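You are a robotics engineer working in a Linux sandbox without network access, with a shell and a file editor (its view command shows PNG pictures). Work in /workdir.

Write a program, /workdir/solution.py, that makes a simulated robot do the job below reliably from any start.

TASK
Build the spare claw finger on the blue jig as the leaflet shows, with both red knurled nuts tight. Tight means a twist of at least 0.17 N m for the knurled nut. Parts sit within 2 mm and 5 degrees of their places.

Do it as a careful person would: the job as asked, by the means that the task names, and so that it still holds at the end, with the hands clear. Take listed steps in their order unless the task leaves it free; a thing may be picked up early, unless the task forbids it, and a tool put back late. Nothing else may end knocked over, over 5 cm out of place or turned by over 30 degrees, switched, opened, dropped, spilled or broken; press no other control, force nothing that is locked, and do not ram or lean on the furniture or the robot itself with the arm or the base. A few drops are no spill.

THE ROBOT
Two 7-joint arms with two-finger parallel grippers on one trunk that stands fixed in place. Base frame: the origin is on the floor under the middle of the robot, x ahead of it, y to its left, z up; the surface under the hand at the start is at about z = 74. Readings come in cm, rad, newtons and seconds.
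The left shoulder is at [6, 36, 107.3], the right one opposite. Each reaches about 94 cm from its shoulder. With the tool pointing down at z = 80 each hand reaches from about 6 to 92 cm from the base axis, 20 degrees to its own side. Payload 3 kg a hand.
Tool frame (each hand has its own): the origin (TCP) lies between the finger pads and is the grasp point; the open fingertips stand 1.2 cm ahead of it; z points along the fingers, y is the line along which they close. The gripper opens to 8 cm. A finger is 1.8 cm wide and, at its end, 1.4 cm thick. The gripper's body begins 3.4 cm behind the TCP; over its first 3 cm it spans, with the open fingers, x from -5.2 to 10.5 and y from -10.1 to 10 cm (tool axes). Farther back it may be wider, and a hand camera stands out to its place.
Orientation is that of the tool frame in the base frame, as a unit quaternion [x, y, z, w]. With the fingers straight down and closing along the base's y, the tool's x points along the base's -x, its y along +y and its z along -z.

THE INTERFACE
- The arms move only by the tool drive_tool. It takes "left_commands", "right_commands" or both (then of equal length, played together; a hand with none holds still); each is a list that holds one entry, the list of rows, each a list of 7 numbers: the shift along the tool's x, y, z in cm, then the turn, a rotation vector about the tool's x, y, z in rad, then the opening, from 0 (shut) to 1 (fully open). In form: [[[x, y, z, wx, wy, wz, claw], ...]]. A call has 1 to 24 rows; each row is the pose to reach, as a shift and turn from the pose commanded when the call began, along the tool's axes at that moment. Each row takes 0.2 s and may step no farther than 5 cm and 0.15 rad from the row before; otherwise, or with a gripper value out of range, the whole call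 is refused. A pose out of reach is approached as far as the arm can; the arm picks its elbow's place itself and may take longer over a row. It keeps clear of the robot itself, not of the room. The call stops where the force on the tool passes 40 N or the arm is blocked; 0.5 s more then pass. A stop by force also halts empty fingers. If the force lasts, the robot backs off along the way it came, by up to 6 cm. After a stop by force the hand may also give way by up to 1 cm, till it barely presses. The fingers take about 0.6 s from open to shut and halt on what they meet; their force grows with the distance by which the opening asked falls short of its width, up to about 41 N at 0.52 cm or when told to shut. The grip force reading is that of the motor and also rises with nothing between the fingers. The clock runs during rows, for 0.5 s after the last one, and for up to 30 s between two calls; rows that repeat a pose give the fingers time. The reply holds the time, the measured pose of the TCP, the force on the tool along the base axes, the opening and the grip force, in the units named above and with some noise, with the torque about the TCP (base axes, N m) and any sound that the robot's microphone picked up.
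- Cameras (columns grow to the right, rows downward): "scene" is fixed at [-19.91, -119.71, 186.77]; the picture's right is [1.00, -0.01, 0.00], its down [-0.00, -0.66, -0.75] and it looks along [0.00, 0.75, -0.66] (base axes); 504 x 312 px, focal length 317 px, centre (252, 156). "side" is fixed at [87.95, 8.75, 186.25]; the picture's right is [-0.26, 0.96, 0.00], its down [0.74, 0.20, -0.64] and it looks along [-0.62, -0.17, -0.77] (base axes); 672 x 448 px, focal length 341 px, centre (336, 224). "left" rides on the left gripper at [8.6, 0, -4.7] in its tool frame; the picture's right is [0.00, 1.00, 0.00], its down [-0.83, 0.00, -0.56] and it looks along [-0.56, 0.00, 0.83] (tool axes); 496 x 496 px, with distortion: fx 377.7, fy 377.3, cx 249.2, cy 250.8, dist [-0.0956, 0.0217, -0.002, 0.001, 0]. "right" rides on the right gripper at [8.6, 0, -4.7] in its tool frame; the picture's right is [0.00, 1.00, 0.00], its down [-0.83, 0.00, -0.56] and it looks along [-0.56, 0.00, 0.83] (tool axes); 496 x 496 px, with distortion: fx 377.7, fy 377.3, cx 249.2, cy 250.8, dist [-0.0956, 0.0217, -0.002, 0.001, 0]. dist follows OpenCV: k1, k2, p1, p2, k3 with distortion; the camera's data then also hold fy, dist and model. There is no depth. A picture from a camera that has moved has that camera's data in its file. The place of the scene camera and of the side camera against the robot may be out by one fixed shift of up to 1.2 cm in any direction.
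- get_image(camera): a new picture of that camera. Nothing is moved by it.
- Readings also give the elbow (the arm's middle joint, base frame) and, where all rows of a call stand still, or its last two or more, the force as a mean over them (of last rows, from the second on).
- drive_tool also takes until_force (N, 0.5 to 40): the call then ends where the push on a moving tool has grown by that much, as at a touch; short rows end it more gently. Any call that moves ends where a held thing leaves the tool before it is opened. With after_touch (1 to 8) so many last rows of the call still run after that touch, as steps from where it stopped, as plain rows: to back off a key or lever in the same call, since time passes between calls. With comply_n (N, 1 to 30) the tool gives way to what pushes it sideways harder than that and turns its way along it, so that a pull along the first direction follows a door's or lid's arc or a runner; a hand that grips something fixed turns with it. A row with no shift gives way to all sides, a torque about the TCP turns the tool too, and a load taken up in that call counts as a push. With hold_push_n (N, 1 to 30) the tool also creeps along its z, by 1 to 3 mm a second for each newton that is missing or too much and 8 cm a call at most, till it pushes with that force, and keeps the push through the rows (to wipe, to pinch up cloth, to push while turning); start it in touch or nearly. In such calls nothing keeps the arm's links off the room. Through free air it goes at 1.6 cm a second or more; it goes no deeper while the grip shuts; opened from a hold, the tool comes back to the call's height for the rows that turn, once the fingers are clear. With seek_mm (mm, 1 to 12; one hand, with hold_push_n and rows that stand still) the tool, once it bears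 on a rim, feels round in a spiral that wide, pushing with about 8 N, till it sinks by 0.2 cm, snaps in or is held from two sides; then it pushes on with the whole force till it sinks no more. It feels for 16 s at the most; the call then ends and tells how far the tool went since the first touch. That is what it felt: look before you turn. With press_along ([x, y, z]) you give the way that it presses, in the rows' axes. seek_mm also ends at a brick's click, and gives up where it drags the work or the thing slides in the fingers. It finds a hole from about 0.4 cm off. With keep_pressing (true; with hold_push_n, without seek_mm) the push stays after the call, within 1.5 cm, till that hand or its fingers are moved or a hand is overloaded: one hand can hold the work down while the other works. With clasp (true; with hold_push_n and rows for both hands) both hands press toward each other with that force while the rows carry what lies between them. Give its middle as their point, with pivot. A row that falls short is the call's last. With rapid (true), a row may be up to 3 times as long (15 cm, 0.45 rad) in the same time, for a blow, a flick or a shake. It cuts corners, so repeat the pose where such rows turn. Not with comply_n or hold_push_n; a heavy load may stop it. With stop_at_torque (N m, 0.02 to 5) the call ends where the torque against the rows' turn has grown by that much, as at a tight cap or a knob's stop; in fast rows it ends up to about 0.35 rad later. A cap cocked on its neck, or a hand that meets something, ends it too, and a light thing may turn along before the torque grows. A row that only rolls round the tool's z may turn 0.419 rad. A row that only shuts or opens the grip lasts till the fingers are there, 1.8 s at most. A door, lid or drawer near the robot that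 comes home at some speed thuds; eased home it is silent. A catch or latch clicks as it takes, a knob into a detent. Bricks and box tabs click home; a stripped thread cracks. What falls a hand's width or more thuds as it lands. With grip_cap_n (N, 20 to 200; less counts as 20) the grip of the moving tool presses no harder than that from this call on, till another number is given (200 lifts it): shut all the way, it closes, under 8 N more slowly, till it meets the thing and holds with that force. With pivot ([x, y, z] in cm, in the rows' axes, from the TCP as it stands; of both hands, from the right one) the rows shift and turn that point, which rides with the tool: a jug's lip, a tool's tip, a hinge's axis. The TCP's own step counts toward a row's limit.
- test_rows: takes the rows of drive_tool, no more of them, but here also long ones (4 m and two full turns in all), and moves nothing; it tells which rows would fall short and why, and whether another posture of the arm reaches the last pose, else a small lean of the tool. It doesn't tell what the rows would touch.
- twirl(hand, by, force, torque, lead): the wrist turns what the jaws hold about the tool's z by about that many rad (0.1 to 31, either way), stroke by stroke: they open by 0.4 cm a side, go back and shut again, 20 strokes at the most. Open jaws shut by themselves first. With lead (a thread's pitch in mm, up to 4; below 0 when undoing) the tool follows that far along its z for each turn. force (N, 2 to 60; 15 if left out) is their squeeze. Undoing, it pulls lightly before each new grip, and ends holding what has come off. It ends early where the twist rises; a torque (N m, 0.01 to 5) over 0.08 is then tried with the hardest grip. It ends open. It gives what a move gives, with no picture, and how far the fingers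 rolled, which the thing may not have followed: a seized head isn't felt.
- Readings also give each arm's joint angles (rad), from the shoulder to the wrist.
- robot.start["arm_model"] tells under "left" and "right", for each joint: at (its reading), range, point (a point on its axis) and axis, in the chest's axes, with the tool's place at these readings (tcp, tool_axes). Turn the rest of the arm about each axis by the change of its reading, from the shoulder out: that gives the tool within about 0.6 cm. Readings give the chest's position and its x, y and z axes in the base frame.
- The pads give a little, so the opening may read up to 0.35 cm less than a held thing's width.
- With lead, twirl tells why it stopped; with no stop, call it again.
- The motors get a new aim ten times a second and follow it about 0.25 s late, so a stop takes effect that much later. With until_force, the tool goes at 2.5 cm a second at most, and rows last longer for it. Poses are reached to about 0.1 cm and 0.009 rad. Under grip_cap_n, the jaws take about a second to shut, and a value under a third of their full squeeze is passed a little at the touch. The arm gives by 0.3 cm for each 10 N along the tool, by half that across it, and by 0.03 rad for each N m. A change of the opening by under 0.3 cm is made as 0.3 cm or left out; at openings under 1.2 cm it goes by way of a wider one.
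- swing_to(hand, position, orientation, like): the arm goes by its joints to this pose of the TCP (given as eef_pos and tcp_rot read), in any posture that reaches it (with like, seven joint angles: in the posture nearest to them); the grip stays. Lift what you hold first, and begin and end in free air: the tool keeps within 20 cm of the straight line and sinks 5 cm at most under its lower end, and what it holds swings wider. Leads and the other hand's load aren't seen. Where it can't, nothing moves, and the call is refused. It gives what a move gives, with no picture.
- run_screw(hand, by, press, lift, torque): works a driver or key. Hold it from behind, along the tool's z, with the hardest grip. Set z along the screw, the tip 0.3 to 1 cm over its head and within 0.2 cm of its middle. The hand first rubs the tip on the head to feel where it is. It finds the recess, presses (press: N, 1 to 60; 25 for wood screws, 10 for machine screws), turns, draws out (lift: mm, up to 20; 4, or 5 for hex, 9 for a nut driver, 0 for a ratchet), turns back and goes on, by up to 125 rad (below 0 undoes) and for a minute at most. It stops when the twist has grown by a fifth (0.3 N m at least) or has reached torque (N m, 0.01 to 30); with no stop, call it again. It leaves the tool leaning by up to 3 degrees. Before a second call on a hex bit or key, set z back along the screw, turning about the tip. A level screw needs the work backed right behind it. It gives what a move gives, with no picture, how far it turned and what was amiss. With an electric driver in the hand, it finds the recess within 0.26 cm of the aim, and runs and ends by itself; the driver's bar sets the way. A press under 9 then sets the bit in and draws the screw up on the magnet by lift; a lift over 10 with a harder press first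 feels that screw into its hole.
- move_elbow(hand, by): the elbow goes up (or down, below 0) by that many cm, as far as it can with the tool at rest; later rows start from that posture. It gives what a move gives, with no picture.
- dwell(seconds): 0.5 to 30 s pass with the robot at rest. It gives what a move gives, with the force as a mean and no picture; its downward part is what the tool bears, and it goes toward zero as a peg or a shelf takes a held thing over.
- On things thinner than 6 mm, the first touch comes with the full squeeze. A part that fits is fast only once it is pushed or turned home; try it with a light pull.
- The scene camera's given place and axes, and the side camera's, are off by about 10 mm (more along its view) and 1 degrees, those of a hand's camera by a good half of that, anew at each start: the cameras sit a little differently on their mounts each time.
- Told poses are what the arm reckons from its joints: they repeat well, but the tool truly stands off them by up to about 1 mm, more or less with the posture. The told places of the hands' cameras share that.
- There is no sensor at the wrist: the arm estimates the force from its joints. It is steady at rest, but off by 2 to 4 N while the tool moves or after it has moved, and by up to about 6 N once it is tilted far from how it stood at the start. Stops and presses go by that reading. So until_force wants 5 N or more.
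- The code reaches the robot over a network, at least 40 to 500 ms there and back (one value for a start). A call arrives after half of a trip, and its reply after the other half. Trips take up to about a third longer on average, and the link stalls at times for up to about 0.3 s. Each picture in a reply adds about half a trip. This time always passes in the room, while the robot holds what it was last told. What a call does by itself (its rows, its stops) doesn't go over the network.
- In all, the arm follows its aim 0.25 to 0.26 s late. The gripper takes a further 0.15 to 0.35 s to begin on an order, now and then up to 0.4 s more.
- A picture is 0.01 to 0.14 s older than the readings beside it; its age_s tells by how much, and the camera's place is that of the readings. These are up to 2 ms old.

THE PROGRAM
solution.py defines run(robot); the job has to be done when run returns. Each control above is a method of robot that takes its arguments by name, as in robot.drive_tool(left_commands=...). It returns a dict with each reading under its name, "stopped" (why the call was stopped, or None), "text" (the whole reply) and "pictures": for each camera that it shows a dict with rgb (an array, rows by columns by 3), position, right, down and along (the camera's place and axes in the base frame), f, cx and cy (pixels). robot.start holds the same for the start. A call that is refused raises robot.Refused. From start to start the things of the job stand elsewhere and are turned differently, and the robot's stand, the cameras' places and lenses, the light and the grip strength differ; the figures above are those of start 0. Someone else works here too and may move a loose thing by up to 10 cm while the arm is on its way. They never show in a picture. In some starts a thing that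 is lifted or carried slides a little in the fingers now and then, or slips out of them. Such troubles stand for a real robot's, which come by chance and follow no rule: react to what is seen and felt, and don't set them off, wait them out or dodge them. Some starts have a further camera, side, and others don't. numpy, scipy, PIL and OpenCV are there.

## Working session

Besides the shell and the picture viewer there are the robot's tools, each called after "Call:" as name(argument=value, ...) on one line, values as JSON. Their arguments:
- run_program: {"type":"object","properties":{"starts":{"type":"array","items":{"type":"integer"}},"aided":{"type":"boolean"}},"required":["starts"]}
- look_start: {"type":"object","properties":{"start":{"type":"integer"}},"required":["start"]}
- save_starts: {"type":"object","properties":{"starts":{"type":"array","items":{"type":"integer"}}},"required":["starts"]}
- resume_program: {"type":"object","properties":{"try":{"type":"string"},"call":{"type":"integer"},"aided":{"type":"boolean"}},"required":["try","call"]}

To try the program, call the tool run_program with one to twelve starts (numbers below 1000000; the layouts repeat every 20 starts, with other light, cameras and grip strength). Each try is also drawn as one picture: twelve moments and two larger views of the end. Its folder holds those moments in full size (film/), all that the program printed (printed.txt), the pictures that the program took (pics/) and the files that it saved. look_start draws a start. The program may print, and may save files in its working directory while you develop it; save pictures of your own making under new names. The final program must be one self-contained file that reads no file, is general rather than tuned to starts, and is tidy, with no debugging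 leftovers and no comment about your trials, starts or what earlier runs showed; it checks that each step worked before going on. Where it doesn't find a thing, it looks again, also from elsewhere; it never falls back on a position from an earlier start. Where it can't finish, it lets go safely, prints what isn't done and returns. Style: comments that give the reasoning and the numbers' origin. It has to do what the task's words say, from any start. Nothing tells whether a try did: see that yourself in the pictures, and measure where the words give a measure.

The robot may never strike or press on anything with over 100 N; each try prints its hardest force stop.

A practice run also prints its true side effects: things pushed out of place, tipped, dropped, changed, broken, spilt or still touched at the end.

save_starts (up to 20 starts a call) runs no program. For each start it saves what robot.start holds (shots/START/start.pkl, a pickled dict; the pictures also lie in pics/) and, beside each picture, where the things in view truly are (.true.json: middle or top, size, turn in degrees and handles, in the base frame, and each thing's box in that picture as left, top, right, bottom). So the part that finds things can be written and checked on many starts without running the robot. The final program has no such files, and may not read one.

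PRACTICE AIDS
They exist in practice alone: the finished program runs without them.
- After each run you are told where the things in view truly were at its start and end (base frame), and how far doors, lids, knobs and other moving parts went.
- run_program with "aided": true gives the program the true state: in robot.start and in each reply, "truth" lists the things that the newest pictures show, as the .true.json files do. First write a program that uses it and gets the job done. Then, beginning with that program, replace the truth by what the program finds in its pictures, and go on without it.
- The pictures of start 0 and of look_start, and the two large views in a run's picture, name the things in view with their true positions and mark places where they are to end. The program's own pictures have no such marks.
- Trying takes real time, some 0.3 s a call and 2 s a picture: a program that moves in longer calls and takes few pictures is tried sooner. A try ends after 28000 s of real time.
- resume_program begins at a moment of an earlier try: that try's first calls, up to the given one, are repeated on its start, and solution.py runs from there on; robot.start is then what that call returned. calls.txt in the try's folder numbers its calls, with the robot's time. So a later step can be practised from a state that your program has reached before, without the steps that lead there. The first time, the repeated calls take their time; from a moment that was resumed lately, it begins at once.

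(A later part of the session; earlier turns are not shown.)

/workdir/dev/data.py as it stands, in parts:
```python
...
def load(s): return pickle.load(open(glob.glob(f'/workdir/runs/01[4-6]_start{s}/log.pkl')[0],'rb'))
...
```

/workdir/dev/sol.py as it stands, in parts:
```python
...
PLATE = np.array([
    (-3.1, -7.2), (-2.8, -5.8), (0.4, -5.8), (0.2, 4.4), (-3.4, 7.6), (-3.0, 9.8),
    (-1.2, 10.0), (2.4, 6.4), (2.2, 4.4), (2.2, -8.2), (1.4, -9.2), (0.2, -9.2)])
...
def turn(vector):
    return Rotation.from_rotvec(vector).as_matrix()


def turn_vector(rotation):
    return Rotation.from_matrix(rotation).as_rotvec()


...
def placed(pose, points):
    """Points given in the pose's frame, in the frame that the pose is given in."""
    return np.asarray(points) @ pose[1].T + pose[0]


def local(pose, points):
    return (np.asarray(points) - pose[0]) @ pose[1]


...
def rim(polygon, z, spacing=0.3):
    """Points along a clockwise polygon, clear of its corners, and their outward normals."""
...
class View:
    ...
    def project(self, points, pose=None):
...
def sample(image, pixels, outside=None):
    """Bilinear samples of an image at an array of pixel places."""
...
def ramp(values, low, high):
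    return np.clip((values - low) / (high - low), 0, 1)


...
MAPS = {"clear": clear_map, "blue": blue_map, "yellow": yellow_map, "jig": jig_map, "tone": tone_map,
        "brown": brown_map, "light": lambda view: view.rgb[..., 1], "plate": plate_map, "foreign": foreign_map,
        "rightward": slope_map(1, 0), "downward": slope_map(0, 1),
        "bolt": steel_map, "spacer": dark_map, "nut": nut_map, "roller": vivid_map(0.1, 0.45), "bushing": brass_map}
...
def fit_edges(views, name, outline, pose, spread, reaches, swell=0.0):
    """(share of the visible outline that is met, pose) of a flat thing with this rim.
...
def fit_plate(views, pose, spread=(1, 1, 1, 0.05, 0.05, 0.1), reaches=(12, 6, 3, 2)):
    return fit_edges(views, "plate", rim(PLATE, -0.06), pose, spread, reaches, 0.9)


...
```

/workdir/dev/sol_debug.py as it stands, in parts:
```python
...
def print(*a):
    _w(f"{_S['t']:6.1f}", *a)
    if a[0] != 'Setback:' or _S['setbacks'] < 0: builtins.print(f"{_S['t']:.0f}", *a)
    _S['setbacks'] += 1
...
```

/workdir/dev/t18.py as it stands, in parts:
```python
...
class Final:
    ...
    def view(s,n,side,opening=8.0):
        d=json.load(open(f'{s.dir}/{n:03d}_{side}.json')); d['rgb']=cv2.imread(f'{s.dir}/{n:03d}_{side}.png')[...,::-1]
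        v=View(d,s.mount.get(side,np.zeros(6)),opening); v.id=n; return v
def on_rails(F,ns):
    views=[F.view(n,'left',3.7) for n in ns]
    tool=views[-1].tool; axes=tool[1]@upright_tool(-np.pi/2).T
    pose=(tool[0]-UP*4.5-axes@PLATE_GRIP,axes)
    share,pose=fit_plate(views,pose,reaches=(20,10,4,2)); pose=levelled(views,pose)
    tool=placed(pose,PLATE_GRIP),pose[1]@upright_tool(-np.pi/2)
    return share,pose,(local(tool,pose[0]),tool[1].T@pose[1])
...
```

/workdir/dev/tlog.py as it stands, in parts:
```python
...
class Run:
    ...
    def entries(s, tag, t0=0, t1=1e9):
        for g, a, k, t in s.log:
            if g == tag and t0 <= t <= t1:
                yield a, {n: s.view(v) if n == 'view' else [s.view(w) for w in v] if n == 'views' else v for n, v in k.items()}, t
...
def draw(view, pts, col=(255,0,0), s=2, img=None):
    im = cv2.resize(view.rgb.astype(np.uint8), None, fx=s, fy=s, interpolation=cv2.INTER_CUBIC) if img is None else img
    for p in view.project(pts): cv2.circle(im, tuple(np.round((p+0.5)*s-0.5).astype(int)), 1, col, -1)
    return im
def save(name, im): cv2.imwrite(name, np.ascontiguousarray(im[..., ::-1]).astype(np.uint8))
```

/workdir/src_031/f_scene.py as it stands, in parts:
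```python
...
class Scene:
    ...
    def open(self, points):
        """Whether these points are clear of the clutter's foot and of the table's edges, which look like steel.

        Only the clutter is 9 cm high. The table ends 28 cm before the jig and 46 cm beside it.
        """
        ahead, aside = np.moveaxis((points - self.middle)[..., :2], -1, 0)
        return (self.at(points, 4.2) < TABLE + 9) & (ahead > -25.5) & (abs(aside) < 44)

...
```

```bash
cd /workdir; sed -n 125,219p src/d_jig.py; cd dev; cat > t22.py <<'EOF'
from t18 import *
cases=(('041_start127',[((142,145),(153,)),((367,370),(379,390,403)),((423,426),(435,))]),('041_start128',[((149,153),(162,175,187)),((364,367),(375,387,399)),((424,427),(434,447,459))]),('041_start124',[((195,198),(208,221,232)),((252,255),(265,))]),('041_start130',[((142,145),(155,167,180)),((219,222),(230,242,259))]))
data=[]
for run,seqs in cases:
    F=Final(run)
    for ns,held_ns in seqs:
        share,pose,held=on_rails(F,ns)
        for n in held_ns:
            v=F.view(n,'left',1.8); data.append((run,n,v,held))
pickle.dump(data,open('held.pkl','wb'))
ims=[]
for run,n,v,held in data:
    if (run[-3:],n) in (('127',379),('124',208),('128',162),('130',155)):
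        pose=placed(v.tool,held[0]),v.tool[1]@held[1]
        a=draw(v,placed(pose,rim(PLATE,-0.06)[0]),(255,0,0),1)
        b=np.dstack([np.clip(v['plate']*2.5,0,255)]*3).astype(np.uint8)
        ims.append(np.vstack([a,b]))
save('a.png',cv2.resize(np.hstack(ims),None,fx=0.8,fy=0.8,interpolation=cv2.INTER_AREA))
EOF
python t22.py
```

```text
    x = solve(gaps, spread, [20, 5, 1, 0.4, 0.4])
    return x[:6], nudged(jig, x[6:12])


def track_jig(views, jig, covered):
    """The jig's pose after it may have slid a little on the table, or None if its edges are not near."""
    for reach in (12, 5, 2):
        edges = [jig_edges(view, jig, reach, covered) for view in views]

        def gaps(x):
            return np.concatenate([edge_gaps(view, view.pose, nudged(jig, x), found)
                                   for view, found in zip(views, edges)])

        step = solve(gaps, [0.2, 0.2, 1e-4, 1e-5, 1e-5, 0.01], [reach / 2, reach / 5])
        met, jig = np.sum(abs(gaps(step)) < 1), nudged(jig, step)
    return jig if met > 25 else None


def fit_edges(views, name, outline, pose, spread, reaches, swell=0.0):
    """(share of the visible outline that is met, pose) of a flat thing with this rim.

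    `swell` is how many pixels too large the map shows it.
    """
    points, normals = outline
    for reach in reaches:
        edges = []
        for view in views:
            ok, pixels, across = trace(view, name, placed(pose, points), normals @ pose[1].T, reach, 12)
            edges.append((points[ok], pixels[ok] - swell * across[ok], across[ok]))

        def gaps(x):
            return np.concatenate([edge_gaps(view, view.pose, nudged(pose, x), found)
                                   for view, found in zip(views, edges)])

        step = solve(gaps, spread, [reach / 2, reach / 5])
        met, pose = np.sum(abs(gaps(step)) < 1), nudged(pose, step)
    return met / (sum(sample(view["clear"], view.project(placed(pose, points)), 0).sum() for view in views) + 10), pose


def fit_board(views, pose, reaches):
    """The edges of the pale blocks are the board's sharpest."""
    outline = [np.concatenate(column) for column in zip(*(rim(block, BLOCK_TOP) for block in BLOCKS))]
    return fit_edges(views, "light", outline, pose, [0.5, 0.5, 1e-4, 1e-5, 1e-5, 0.05], reaches)


def find_board(views, middle):
    """The pose of the small parts' board, or None."""
    plan, grid = from_above(views, "brown", middle, 26, TABLE + BLOCK_TOP, 0.4)
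    layers = [(BOARD * 1.17, -1), (BOARD, 1)] + [(block, -1) for block in BLOCKS]
    _, (at, axes) = match(plan, grid, layers, np.radians(np.arange(0, 360, 3)))[0]
    share, pose = fit_board(views, (at - UP * BLOCK_TOP, axes), (8, 4, 2))
    return pose if share > 0.35 else None


def fit_plate(views, pose, spread=(1, 1, 1, 0.05, 0.05, 0.1), reaches=(12, 6, 3, 2)):
    return fit_edges(views, "plate", rim(PLATE, -0.06), pose, spread, reaches, 0.9)


def fit_held_plate(view, pose):
    """(score, pose) of a plate in the fingers that was gripped at this pose.

    It may have slid along its bar or down the pads, or swung about them. Such a pose has to suit clearly better.
    """
    fits = []
    for along, down, swing in product((0, -0.8, 0.8, -1.6, 1.6, -2.4, 2.4), (0, 0.7), (0, -0.2, 0.2)):
        start = placed(view.tool, (along, 0, down)), view.tool[1] @ turn([0, swing, 0])
        start = placed(start, local(view.tool, pose[0])), start[1] @ view.tool[1].T @ pose[1]
        score, now = fit_plate([view], start, (0.2, 0.4, 0.1, 0.03, 0.01, 0.02), (30, 15, 8, 4, 2))
        fits.append((score - 0.1 * bool(along or down or swing) - 0.03 * (bool(down) + bool(swing)), now))
    return max(fits, key=lambda fit: fit[0])


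def levelled(views, pose):
    """A plate that leans by under 3 degrees lies level, and one that is found this low lies flat on the table."""
    flat = pose[0][2] < TABLE + PLATE_THICK + 0.25
    if not flat and pose[1][2, 2] < np.cos(np.radians(3)):
        return pose
    height, yaw = TABLE + PLATE_THICK if flat else pose[0][2], np.arctan2(pose[1][1, 0], pose[1][0, 0])
    level = lifted(pose[0][:2], height), yawed(yaw)
    return fit_plate(views, level, (1, 1, 1e-5 if flat else 1, 1e-5, 1e-5, 0.1), (4, 2))[1]


def find_plates(views, middle, half):
    """The poses of the plates near `middle`: on their rails, on the table or on the bolts."""
    found = []
    for z in (TABLE + 2.5, TABLE + 1, TABLE + 5.5):
        plan, grid = from_above(views, "plate", middle, half, z, 0.3)
        # What is grey all round the outline, such as the leaflet, scores nothing.
        layers = [(box(-4.5, 3.5, -10, 11), -0.4), (PLATE, 1)]
        for score, pose in match(plan, grid, layers, np.radians(np.arange(0, 360, 4)), 3):
            if score > 15:
                share, pose = fit_plate(views, pose)
                if share > 0.45 and all(np.linalg.norm(pose[0] - other[0]) > 1 for other in found):
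                    found.append(pose)
    return found
```

View /workdir/dev/a.png

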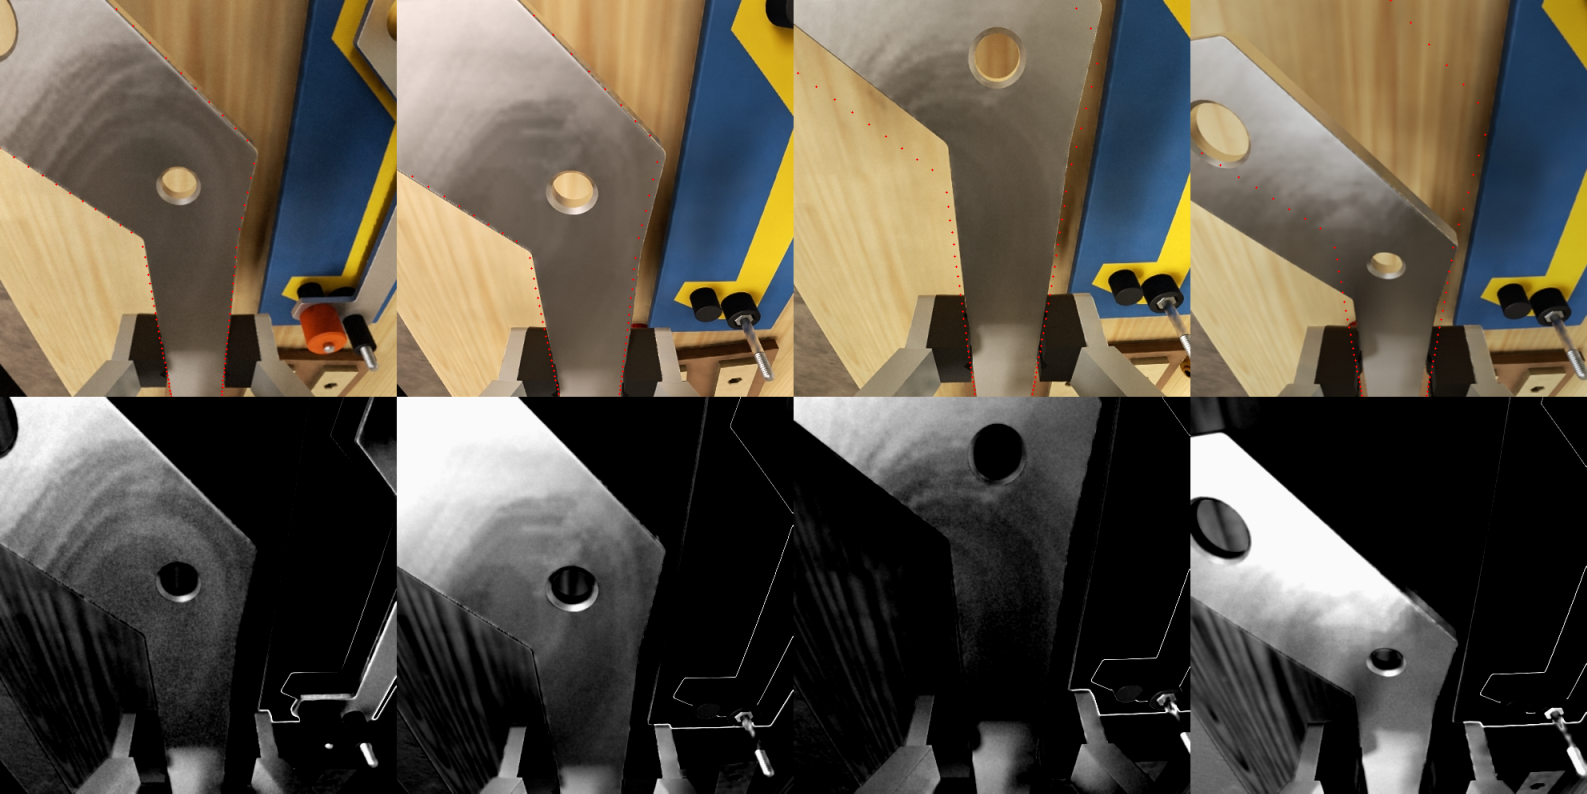

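```bash
cd /workdir/dev; ls t1[5-8].py; cat t17.py | head -40; cat > t23.py <<'EOF'
from t18 import *
import sol
def pale_map(view):
    red, _, blue = cv2.GaussianBlur(view.rgb, (0, 0), 0.6).transpose(2, 0, 1) + 6
    return 100 * ramp(blue / red, 0.45, 0.9) * ramp(blue / red, 1.5, 1.2)
sol.MAPS['pale']=pale_map
def fit2(view, pose, name='pale', swell=0.9):
    fits = []
    for along, down, swing in product((0, -0.8, 0.8, -1.6, 1.6, -2.4, 2.4), (0, 0.7), (0, -0.2, 0.2)):
        start = placed(view.tool, (along, 0, down)), view.tool[1] @ turn([0, swing, 0])
        start = placed(start, local(view.tool, pose[0])), start[1] @ view.tool[1].T @ pose[1]
        score, now = fit_edges([view], name, rim(PLATE, -0.06), start, (0.2, 0.4, 0.1, 0.03, 0.01, 0.02), (30, 15, 8, 4, 2), swell)
        fits.append((score - 0.1 * bool(along or down or swing) - 0.03 * (bool(down) + bool(swing)), now))
    return max(fits, key=lambda fit: fit[0])
if __name__=='__main__':
    data=pickle.load(open('held.pkl','rb')); ims=[]
    for run,n,v,held in data:
        pose=placed(v.tool,held[0]),v.tool[1]@held[1]; s=f'{run[-3:]} {n}'
        for name in ('plate','pale'):
            sc,now=fit2(v,pose,name); h=local(v.tool,now[0]),v.tool[1].T@now[1]
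            s+=f' | {sc:.2f} {h[0]-held[0]} {np.degrees(turn_vector(h[1]@held[1].T)).round(1)}'
        print(s)
        if (run[-3:],n) in (('127',379),('124',208),('128',162),('130',155)):
            a=draw(v,placed(now,rim(PLATE,-0.06)[0]),(255,0,0),1)
            ims.append(np.vstack([a,np.dstack([np.clip(v['pale']*2.5,0,255)]*3).astype(np.uint8)]))
    save('a.png',cv2.resize(np.hstack(ims),None,fx=0.8,fy=0.8,interpolation=cv2.INTER_AREA))
EOF
python t23.py
```

```text
t15.py
t16.py
t17.py
t18.py
from tlog import *
N = {'spacer':'black spacer','bushing':'pivot bushing','roller':'grip roller','nut':'knurled nut'}
out=[]
runs=[d.split('/')[-2] for d in sorted(glob.glob('/workdir/runs/0*/log.pkl')) if d.split('/')[-2][:3] in ('023','024','028','029','032','037')]
for run in runs[int(sys.argv[1])::2]:
    r=Run(run)
    for a,k,t in r.entries('inspect'):
        kind=a[0]
        if kind not in N: continue
        v=k['view']; held=k['held']
        T=[x for x in v.truth if x['name']==N[kind]]
        pose = placed(v.tool, held[0]), v.tool[1] @ held[1]
        if not T: continue
        tr=min(T,key=lambda x:np.linalg.norm(x['centre']-pose[0]))
        if np.linalg.norm(tr['centre']-pose[0])>2.5: continue
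        s,p=fit_held(kind,v,pose)
        out.append(dict(run=run,t=t,kind=kind,tilt=tr['tilt'],score=s,ptilt=np.degrees(np.arccos(min(1,abs(p[1][2,2])))),shift=(p[0]-pose[0])@v.tool[1],err=(p[0]-tr['centre'])@v.tool[1], swing=np.degrees(np.linalg.norm(turn_vector(p[1]@pose[1].T)))))
pickle.dump(out,open(f'insq{sys.argv[1]}.pkl','wb'))
127 153 | 0.48 [-0.11  0.03  0.19] [ 2.3 -0.2  0.4] | 0.36 [0.07 0.01 0.03] [ 0.4  1.5 -0. ]
127 379 | 0.34 [-0.15  0.07  0.07] [ 0.7 -0.9 -0. ] | 0.32 [-0.13  0.03  0.15] [0.7 0.1 0.3]
127 390 | 0.28 [0.5  0.08 0.31] [ 1.2 -1.6  0.3] | 0.37 [0.47 0.02 0.53] [0.5 0.8 0.9]
127 403 | 0.38 [0.5  0.08 0.3 ] [ 1.7 -1.7  0.3] | 0.36 [0.5  0.02 0.53] [1.4 0.9 0.9]
127 435 | 0.37 [-0.04  0.04  0.22] [ 1.2 -0.1  0.3] | 0.34 [0.02 0.03 0.18] [0.5 0.7 0.3]
128 162 | 0.52 [-0.13  0.03  0.15] [0.9 1.2 0.6] | 0.58 [-0.12  0.06  0.12] [0.4 1.1 0.3]
128 175 | 0.82 [-0.09  0.06  0.25] [ 0.9 -8.1  0.9] | 0.72 [-0.09  0.07  0.23] [ 0.4 -8.2  0.8]
128 187 | 0.70 [-0.11  0.06  0.29] [ -0.3 -16.5   0.8] | 0.68 [-0.1   0.07  0.27] [ -0.6 -16.6   0.8]
128 375 | 0.76 [-0.01  0.05  0.25] [0.9 1.5 0.4] | 0.75 [0.   0.06 0.21] [0.4 1.4 0.3]
128 387 | 0.69 [0.55 0.06 0.47] [1.  2.7 0.9] | 0.70 [0.54 0.07 0.43] [0.5 2.3 0.9]
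128 399 | 0.65 [0.56 0.06 0.55] [0.9 0.7 0.7] | 0.67 [0.56 0.07 0.49] [0.7 0.1 0.7]
128 434 | 0.67 [-0.05  0.04  0.19] [0.8 1.5 0.5] | 0.58 [-0.03  0.06  0.17] [0.2 1.5 0.3]
128 447 | 0.76 [-0.02  0.05  0.2 ] [ 1.2 -1.   0.8] | 0.71 [0.   0.08 0.15] [ 0.5 -1.2  0.6]
128 459 | 0.74 [-0.02  0.06  0.22] [ 1.2 -2.8  0.7] | 0.77 [0.   0.08 0.14] [ 0.6 -3.4  0.5]
124 208 | 0.19 [0.41 0.03 0.5 ] [0.6 0.1 0.5] | 0.54 [0.41 0.05 0.36] [ 0.8 -1.2  0.4]
124 221 | 0.16 [-0.06  0.19 -0.42] [-0.4 -0.1  0.6] | 0.55 [0.41 0.04 0.35] [0.9 0.2 0.4]
124 232 | 0.22 [0.42 0.07 0.22] [ 0.5 -1.3  0.1] | 0.55 [0.41 0.05 0.36] [0.8 0.1 0.4]
124 265 | 0.13 [0.02 0.04 0.01] [ 0.  -0.6 -0.6] | 0.55 [-0.04  0.05  0.1 ] [0.8 0.3 0. ]
130 155 | 0.39 [-2.71 -0.01  1.18] [-4.3  3.3  0.7] | 0.36 [ 3.06  0.2  -0.18] [-0.2 -2.2  0.2]
130 167 | 0.64 [-2.68  0.02  0.49] [  3.7 -12.6   0.7] | 0.49 [-2.67  0.03  0.49] [  2.9 -12.6   0.6]
130 180 | 0.63 [-2.67  0.03  0.46] [  3.5 -12.6   0.5] | 0.46 [-2.71  0.04  0.6 ] [  3.7 -11.2   0.7]
130 230 | 0.78 [0.16 0.01 0.29] [0.1 0.3 0.3] | 0.63 [0.15 0.01 0.26] [ 0.  -0.   0.3]
130 242 | 0.52 [ 2.39  0.01 -0.27] [ 0.4 10.8  0.2] | 0.46 [ 2.38  0.01 -0.3 ] [ 0.2 10.3  0.3]
130 259 | 0.22 [ 2.39  0.03 -0.58] [ 0.7 16.4  0.3] | 0.15 [ 2.07 -0.06 -0.36] [ 0.3 15.5 -0.3]
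```

View /workdir/dev/a.png

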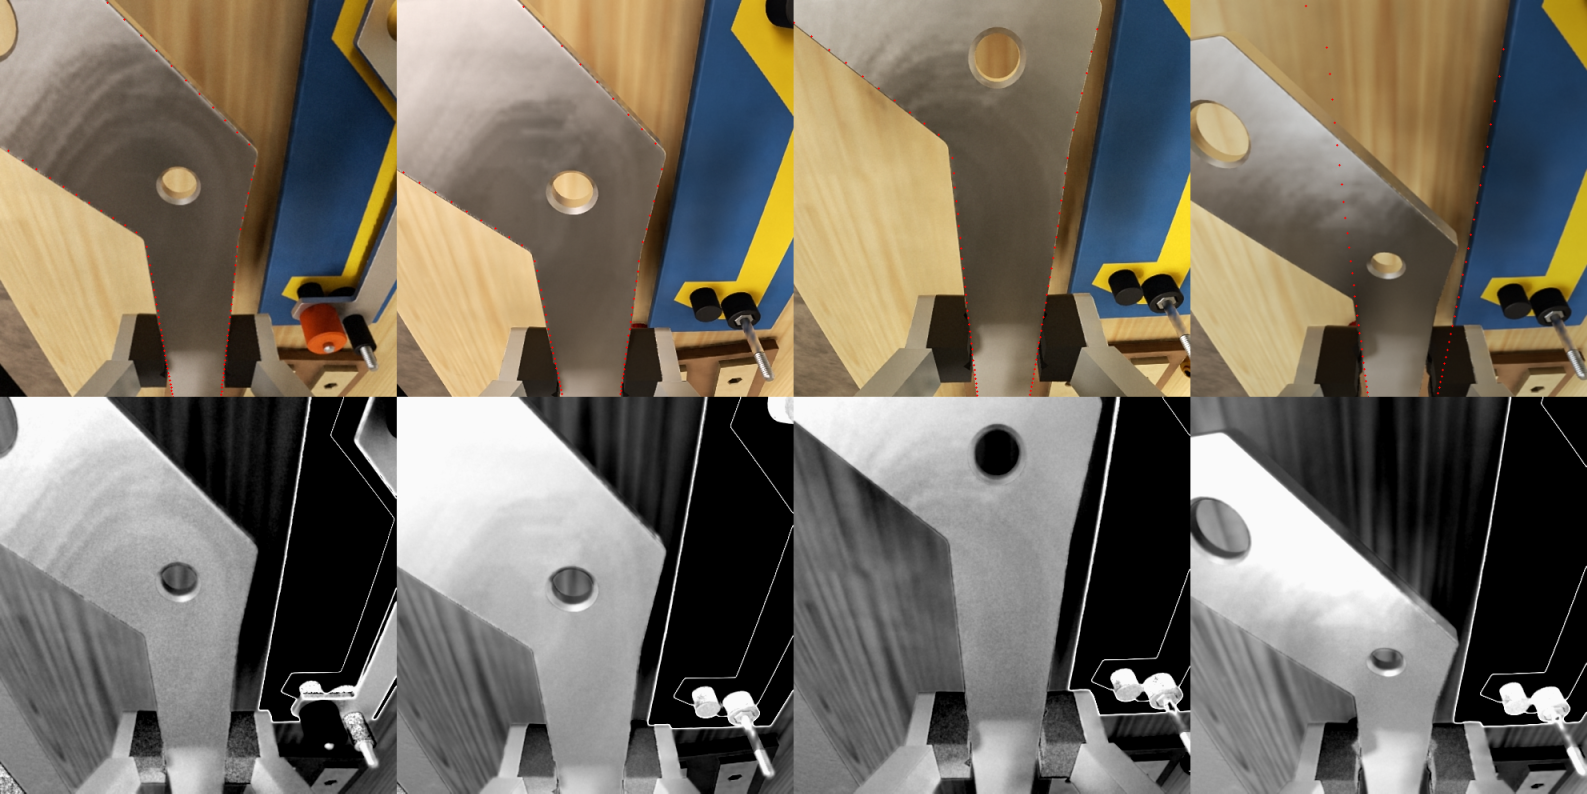

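```bash
cd /workdir/dev; cat > t24.py <<'EOF'
from t23 import *
def contrast(view, pose, name='pale', by=0.08):
    points, normals = rim(PLATE, -0.06)
    inner, outer = (view.project(placed(pose, points + s * by * normals)) for s in (-1, 1))
    shown = sample(view["clear"], inner, 0) * sample(view["clear"], outer, 0) > 0.99
    return np.sum(shown & (sample(view[name], inner) - sample(view[name], outer) > 10)) / (shown.sum() + 3)
def fit3(view, pose, name='pale', swell=0.9, hand=0.1):
    fits = []
    for along, down, swing in product((0, -0.8, 0.8, -1.6, 1.6, -2.4, 2.4), (0, 0.7), (0, -0.2, 0.2)):
        start = placed(view.tool, (along, 0, down)), view.tool[1] @ turn([0, swing, 0])
        start = placed(start, local(view.tool, pose[0])), start[1] @ view.tool[1].T @ pose[1]
        score, now = fit_edges([view], name, rim(PLATE, -0.06), start, (0.2, 0.4, 0.1, 0.03, 0.01, 0.02), (30, 15, 8, 4, 2), swell)
        score = (score + contrast(view, now))/2
        fits.append((score - hand * bool(along or down or swing) - 0.03 * (bool(down) + bool(swing)), now))
    return max(fits, key=lambda fit: fit[0])
if __name__=='__main__':
    data=pickle.load(open('held.pkl','rb'))
    for run,n,v,held in data:
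        pose=placed(v.tool,held[0]),v.tool[1]@held[1]; s=f'{run[-3:]} {n} still {contrast(v,pose):.2f}'
        for name in ('plate','pale'):
            sc,now=fit3(v,pose,name); h=local(v.tool,now[0]),v.tool[1].T@now[1]
            s+=f' | {sc:.2f} {contrast(v,now):.2f} {h[0]-held[0]} {np.degrees(turn_vector(h[1]@held[1].T)).round(1)}'
        print(s)
EOF
python t24.py > o24.txt &
cat > t25.py <<'EOF'
from t24 import *
out=[]
runs=[d.split('/')[-2] for d in sorted(glob.glob('/workdir/runs/0*/log.pkl')) if d.split('/')[-2][:3] >='023']
for run in runs:
    r=Run(run)
    for a,k,t in r.entries('inspect'):
        if a[0]!='plate': continue
        v=k['view']; held=k['held']
        T=[x for x in getattr(v,'truth',None) or [] if x['name']=='finger plate']
        pose = placed(v.tool, held[0]), v.tool[1] @ held[1]
        if not T: continue
        tr=min(T,key=lambda x:np.linalg.norm(x['centre']-pose[0]))
        if np.linalg.norm(tr['centre']-pose[0])>4: continue
        v.maps={}; v.rgb=v.rgb.astype(np.uint8)
        out.append((run,t,v,held,tr))
print(len(out)); pickle.dump(out,open('heldlog.pkl','wb'))
EOF
python t25.py; wait; cat o24.txt; nproc
```

```text
118
127 153 still 0.66 | 0.62 0.76 [-0.11  0.03  0.19] [ 2.3 -0.2  0.4] | 0.47 0.57 [0.07 0.01 0.03] [ 0.4  1.5 -0. ]
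127 379 still 0.85 | 0.61 0.88 [-0.15  0.07  0.07] [ 0.7 -0.9 -0. ] | 0.60 0.88 [-0.13  0.03  0.15] [0.7 0.1 0.3]
127 390 still 0.32 | 0.55 0.91 [0.5  0.08 0.31] [ 1.2 -1.6  0.3] | 0.66 0.95 [0.47 0.02 0.53] [0.5 0.8 0.9]
127 403 still 0.34 | 0.66 0.93 [0.5  0.08 0.3 ] [ 1.7 -1.7  0.3] | 0.58 0.89 [0.5  0.02 0.53] [1.4 0.9 0.9]
127 435 still 0.36 | 0.58 0.79 [-0.04  0.04  0.22] [ 1.2 -0.1  0.3] | 0.63 0.92 [0.02 0.03 0.18] [0.5 0.7 0.3]
128 162 still 0.76 | 0.72 0.93 [-0.13  0.03  0.15] [0.9 1.2 0.6] | 0.75 0.93 [-0.12  0.06  0.12] [0.4 1.1 0.3]
128 175 still 0.32 | 0.88 0.94 [-0.09  0.06  0.25] [ 0.9 -8.1  0.9] | 0.78 0.94 [-0.09  0.07  0.23] [ 0.4 -8.2  0.8]
128 187 still 0.27 | 0.76 0.95 [-0.11  0.06  0.29] [ -0.3 -16.5   0.8] | 0.76 0.93 [-0.14  0.08  0.37] [  0.4 -14.2   0.6]
128 375 still 0.73 | 0.85 0.93 [-0.01  0.05  0.25] [0.9 1.5 0.4] | 0.84 0.93 [0.   0.06 0.21] [0.4 1.4 0.3]
128 387 still 0.34 | 0.81 0.93 [0.55 0.06 0.47] [1.  2.7 0.9] | 0.82 0.93 [0.54 0.07 0.43] [0.5 2.3 0.9]
128 399 still 0.34 | 0.76 0.94 [0.51 0.06 0.56] [0.1 0.3 0.7] | 0.75 0.94 [0.56 0.07 0.49] [0.7 0.1 0.7]
128 434 still 0.85 | 0.80 0.93 [-0.05  0.04  0.19] [0.8 1.5 0.5] | 0.76 0.93 [-0.03  0.06  0.17] [0.2 1.5 0.3]
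128 447 still 0.34 | 0.85 0.93 [-0.02  0.05  0.2 ] [ 1.2 -1.   0.8] | 0.82 0.93 [0.   0.08 0.15] [ 0.5 -1.2  0.6]
128 459 still 0.34 | 0.84 0.94 [-0.02  0.06  0.22] [ 1.2 -2.8  0.7] | 0.85 0.93 [0.   0.08 0.14] [ 0.6 -3.4  0.5]
124 208 still 0.32 | 0.51 0.93 [0.41 0.06 0.32] [ 0.8 -1.9  0.2] | 0.68 0.94 [0.41 0.05 0.36] [ 0.8 -1.2  0.4]
124 221 still 0.53 | 0.48 0.91 [0.43 0.07 0.18] [ 0.6 -1.6  0. ] | 0.68 0.94 [0.41 0.04 0.35] [0.9 0.2 0.4]
124 232 still 0.47 | 0.58 0.93 [0.42 0.07 0.22] [ 0.5 -1.3  0.1] | 0.68 0.94 [0.41 0.05 0.36] [0.8 0.1 0.4]
124 265 still 0.92 | 0.53 0.93 [0.02 0.04 0.01] [ 0.  -0.6 -0.6] | 0.67 0.93 [-0.04  0.05  0.1 ] [0.8 0.3 0. ]
130 155 still 0.18 | 0.57 0.88 [-2.71 -0.01  1.18] [-4.3  3.3  0.7] | 0.29 0.53 [-2.67 -0.01  0.89] [-1.3  4.9  2.5]
130 167 still 0.03 | 0.73 0.95 [-2.68  0.02  0.49] [  3.7 -12.6   0.7] | 0.65 0.95 [-2.67  0.03  0.49] [  2.9 -12.6   0.6]
130 180 still 0.03 | 0.72 0.95 [-2.67  0.03  0.46] [  3.5 -12.6   0.5] | 0.62 0.95 [-2.71  0.04  0.6 ] [  3.7 -11.2   0.7]
130 230 still 0.58 | 0.85 0.93 [0.16 0.01 0.29] [0.1 0.3 0.3] | 0.71 0.93 [0.15 0.01 0.26] [ 0.  -0.   0.3]
130 242 still 0.11 | 0.64 0.88 [ 2.39  0.01 -0.27] [ 0.4 10.8  0.3] | 0.60 0.87 [ 2.38  0.01 -0.3 ] [ 0.2 10.3  0.3]
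130 259 still 0.13 | 0.39 0.69 [ 2.39  0.03 -0.58] [ 0.7 16.4  0.3] | 0.31 0.74 [ 1.74 -0.07 -0.48] [ 0.5 13.2  2.8]
2
```

```bash
cd /workdir/dev; cat > t26.py <<'EOF'
from t24 import *
data=pickle.load(open('heldlog.pkl','rb'))[int(sys.argv[1])::2]
sol.MAPS['mix']=lambda v:(v['pale']+v['plate'])/2*1.3
out=[]
for run,t,v,held,tr in data:
    v.rgb=v.rgb.astype(np.float32)
    pose=placed(v.tool,held[0]),v.tool[1]@held[1]
    res={'none':(1,pose),'old':fit_plate([v],pose,(0.2,0.4,0.1,0.03,0.01,0.02),(30,15,8,4,2))}
    for name in ('plate','mix'): res[name]=fit3(v,pose,name)
    row={}
    for k,(sc,now) in res.items():
        if sc<=0.4: now=pose
        c=placed(now,(-0.5,0.4,-0.2)); yaw=np.degrees(np.arctan2(now[1][1,0],now[1][0,0]))-90
        row[k]=np.r_[sc,(c-tr['centre'])@v.tool[1],(yaw-tr['yaw']+180)%360-180,np.degrees(np.arccos(min(1,now[1][2,2])))-tr['tilt']]
    out.append((run,t,row)); v.maps={}
pickle.dump(out,open(f'hl{sys.argv[1]}.pkl','wb'))
EOF
time (python t26.py 0 & python t26.py 1; wait); python - <<'EOF'
import pickle,numpy as np
np.set_printoptions(suppress=True,precision=2,linewidth=200)
o=pickle.load(open('/workdir/dev/hl0.pkl','rb'))+pickle.load(open('/workdir/dev/hl1.pkl','rb'))
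for k in ('none','old','plate','mix'):
    a=np.array([r[k] for _,_,r in o]); print(k,'low',(a[:,0]<=0.4).sum(),'med',np.median(a,0),'mad',np.median(abs(a-np.median(a,0)),0)*1.48,'p95',np.percentile(abs(a),95,0),'bad',(abs(a[:,1])>0.2).sum())
for run,t,r in o:
    if max(abs(r[k][1]) for k in ('old','plate','mix'))>0.2 or min(r[k][0] for k in r)<=0.4: print(run,round(t),*(r[k] for k in ('none','old','plate','mix')))
EOF
```

```text
none low 0 med [ 1.   -0.08 -0.   -0.08  0.08  0.17] mad [0.   0.08 0.05 0.07 0.45 0.23] p95 [1.   0.46 0.13 0.27 0.79 3.56] bad 14
old low 13 med [ 0.75 -0.06  0.02  0.06 -0.22  0.77] mad [0.09 0.06 0.06 0.06 0.41 1.02] p95 [0.84 0.17 0.1  0.17 0.74 1.98] bad 3
plate low 1 med [ 0.84 -0.06  0.03  0.07 -0.18  0.81] mad [0.05 0.06 0.06 0.06 0.46 1.01] p95 [0.89 0.17 0.13 0.21 0.75 2.2 ] bad 3
mix low 1 med [ 0.84 -0.07  0.03  0.06 -0.22  0.87] mad [0.05 0.06 0.06 0.06 0.45 0.84] p95 [0.9  0.18 0.12 0.19 0.76 2.17] bad 3
023_start50 292 [ 1.   -0.17 -0.06 -0.07  0.07  0.34] [ 0.66 -0.21 -0.02  0.13 -0.63  1.13] [ 0.81 -0.21 -0.02  0.13 -0.63  1.13] [ 0.82 -0.2  -0.01  0.14 -0.57  0.97]
023_start59 528 [ 1.   -0.04  0.01 -0.05 -0.23 -0.66] [ 0.35 -0.04  0.01 -0.05 -0.23 -0.66] [ 0.64 -0.04  0.09 -0.    0.22 -0.95] [ 0.66 -0.03  0.11  0.07  0.44 -0.3 ]
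024_start59 506 [ 1.   -0.07  0.09 -0.08  0.51  0.26] [ 0.3  -0.07  0.09 -0.08  0.51  0.26] [ 0.4  -0.07  0.09 -0.08  0.51  0.26] [ 0.39 -0.07  0.09 -0.08  0.51  0.26]
028_start63 617 [ 1.   -0.11  0.   -0.14  0.23  0.18] [ 0.4  -0.11  0.   -0.14  0.23  0.18] [ 0.66 -0.15  0.02  0.03  0.25  1.19] [ 0.77 -0.15  0.    0.09  0.02  1.32]
028_start74 158 [ 1.   -0.2  -0.   -0.01 -0.02  0.1 ] [ 0.44 -0.14  0.07  0.06 -0.19  1.31] [ 0.69 -0.14  0.07  0.06 -0.19  1.31] [ 0.6  -0.22  0.11  0.13 -0.75  0.7 ]
028_start78 250 [ 1.   -0.03  0.06 -0.07  0.76  0.16] [ 0.34 -0.03  0.06 -0.07  0.76  0.16] [ 0.54 -0.06  0.14  0.09  0.89  0.89] [ 0.68 -0.08  0.23 -0.12  1.67  1.54]
030_start84 763 [ 1.   -0.    0.01 -0.1   0.48  0.1 ] [ 0.28 -0.    0.01 -0.1   0.48  0.1 ] [ 0.59 -0.01  0.06  0.07  0.16  0.97] [ 0.57 -0.01  0.08  0.16  0.29  2.2 ]
032_start49 1497 [ 1.   -0.15 -0.03 -0.13 -0.5   0.29] [ 0.23 -0.15 -0.03 -0.13 -0.5   0.29] [ 0.58 -0.17  0.01  0.02 -0.37  0.58] [ 0.67 -0.16  0.01  0.06 -0.38  0.38]
023_start44 448 [ 1.   -0.07  0.01 -0.14 -0.26  0.28] [ 0.33 -0.07  0.01 -0.14 -0.26  0.28] [ 0.63 -0.06  0.01  0.11 -0.35  0.82] [ 0.71 -0.09  0.04  0.02 -0.37  1.36]
023_start50 650 [ 1.   -0.12 -0.13 -0.03  0.6  -0.37] [ 0.7  -0.2  -0.02  0.22  0.14 -0.13] [ 0.83 -0.2  -0.02  0.22  0.14 -0.13] [ 0.85 -0.2  -0.01  0.17  0.17 -0.39]
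023_start59 186 [ 1.   -0.04 -0.02 -0.07 -0.3   0.31] [ 0.37 -0.04 -0.02 -0.07 -0.3   0.31] [ 0.53 -0.12  0.16 -0.01  0.15  1.24] [ 0.64 -0.07  0.15 -0.03  0.37  0.61]
024_start51 377 [ 1.   -0.1   0.09 -0.11  0.57 -0.75] [ 0.32 -0.1   0.09 -0.11  0.57 -0.75] [ 0.63 -0.1   0.1   0.01  0.18 -0.24] [ 0.6  -0.1   0.08  0.07 -0.02  0.12]
024_start59 184 [ 1.   -0.06  0.04 -0.11 -0.47  0.2 ] [ 0.26 -0.06  0.04 -0.11 -0.47  0.2 ] [ 0.53 -0.15  0.27 -0.29  0.53  3.28] [ 0.65 -0.13  0.26 -0.3   0.59  3.2 ]
028_start63 363 [ 1.   -0.12 -0.04 -0.12  0.48  0.19] [ 0.26 -0.12 -0.04 -0.12  0.48  0.19] [ 0.59 -0.12 -0.07 -0.    0.33  0.53] [ 0.71 -0.13 -0.06  0.1   0.29  1.41]
028_start74 403 [ 1.   -0.1   0.05 -0.06  0.34  0.13] [ 0.25 -0.1   0.05 -0.06  0.34  0.13] [ 0.6  -0.12  0.1   0.11  0.38  0.61] [ 0.45 -0.31  0.18  0.12 -0.82  0.91]
028_start78 690 [ 1.   -0.06  0.03 -0.09  0.23  0.22] [ 0.23 -0.06  0.03 -0.09  0.23  0.22] [ 0.48 -0.11  0.21 -0.23  1.65  2.32] [ 0.53 -0.11  0.22 -0.22  1.64  2.16]
032_start60 1049 [ 1.   -0.2  -0.11 -0.13  0.11  0.3 ] [ 0.65 -0.21 -0.03  0.14 -0.22  1.79] [ 0.8  -0.21 -0.03  0.14 -0.22  1.79] [ 0.69 -0.2  -0.01  0.05 -0.04  0.92]
real	0m34.706s
user	1m7.529s
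sys	0m0.584s
```

```bash
cd /workdir/dev; python - <<'EOF'
import pickle,numpy as np
np.set_printoptions(suppress=True,precision=3,linewidth=200)
o=pickle.load(open('/workdir/dev/hl0.pkl','rb'))+pickle.load(open('/workdir/dev/hl1.pkl','rb'))
N=np.array([r['none'] for _,_,r in o]); P=np.array([r['plate'] for _,_,r in o]); O=np.array([r['old'] for _,_,r in o])
d=P-N
small=(abs(d[:,1])<0.2)&(abs(d[:,5])<4)
print(small.sum())
for w in (0,0.3,0.5,0.7,1):
    M=(N+w*d)[small]; print(w,'mean',M.mean(0)[1:],'sd',M.std(0)[1:])
print('big')
for n,p in zip(N[~small],P[~small]): print(n[1:],p)
print(np.sort(d[small][:,1]).round(2))
EOF
```

```text
106
0 mean [-0.066 -0.005 -0.068  0.097 -0.238] sd [0.07  0.063 0.074 0.362 1.097]
0.3 mean [-0.07   0.004 -0.028  0.041  0.085] sd [0.062 0.058 0.061 0.364 1.013]
0.5 mean [-0.073  0.01  -0.002  0.003  0.299] sd [0.059 0.058 0.058 0.377 0.987]
0.7 mean [-0.075  0.015  0.025 -0.034  0.514] sd [0.056 0.059 0.061 0.399 0.99 ]
1 mean [-0.079  0.024  0.064 -0.091  0.836] sd [0.056 0.064 0.075 0.444 1.043]
big
[-0.638  0.052 -0.405  0.633 -0.622] [ 0.867 -0.052  0.057 -0.088  0.186  1.457]
[-0.102 -0.003  0.059  0.24  -4.637] [ 0.897 -0.101  0.006  0.045 -0.165 -0.404]
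[-0.744 -0.06  -0.057  0.033 -1.789] [ 0.873 -0.055 -0.047  0.051 -0.077 -0.305]
[-0.486 -0.018 -0.389  1.253 -1.867] [ 0.879 -0.02   0.057  0.023  0.498 -0.59 ]
[-0.45   0.018 -0.225  0.774 -1.667] [ 0.889  0.056  0.078  0.023  0.232 -0.048]
[-0.545  0.073 -0.346  0.671 -1.718] [ 0.882 -0.021  0.04   0.013  0.719 -0.437]
[-0.391  0.054 -0.296 -0.024  0.24 ] [ 0.904 -0.021  0.05  -0.    -0.108  1.416]
[-0.929 -0.074 -0.263  1.092 -2.49 ] [ 0.825 -0.141 -0.035  0.235  0.13  -1.725]
[-0.206  0.03  -0.475  0.603 -2.942] [ 0.825  0.065  0.076  0.088 -0.016 -1.852]
[ -0.149   0.048   0.159   0.101 -11.992] [ 0.859 -0.15   0.052  0.372 -0.846 -1.875]
[-0.521 -0.012 -0.191  0.602 -1.736] [ 0.815 -0.025 -0.009  0.054 -0.216  0.136]
[-0.431 -0.064 -0.417  0.467 -1.79 ] [ 0.817  0.032 -0.03   0.132 -0.498  0.049]
[-0.14 -0.14 -0.11 -0.1  -0.1  -0.1  -0.09 -0.09 -0.09 -0.08 -0.08 -0.08 -0.08 -0.08 -0.08 -0.07 -0.07 -0.07 -0.07 -0.06 -0.06 -0.05 -0.05 -0.05 -0.05 -0.05 -0.05 -0.04 -0.04 -0.04 -0.04 -0.03 -0.03
 -0.03 -0.03 -0.03 -0.03 -0.03 -0.03 -0.02 -0.02 -0.02 -0.02 -0.02 -0.02 -0.01 -0.01 -0.01 -0.01 -0.01 -0.01 -0.01 -0.01 -0.01 -0.01 -0.01 -0.   -0.   -0.   -0.   -0.   -0.   -0.    0.    0.    0.
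  0.01  0.01  0.01  0.01  0.01  0.01  0.01  0.01  0.02  0.02  0.02  0.02  0.02  0.02  0.02  0.02  0.02  0.03  0.03  0.03  0.03  0.03  0.03  0.03  0.03  0.03  0.04  0.04  0.04  0.05  0.05  0.05  0.05
  0.05  0.06  0.06  0.06  0.07  0.11  0.13]
```

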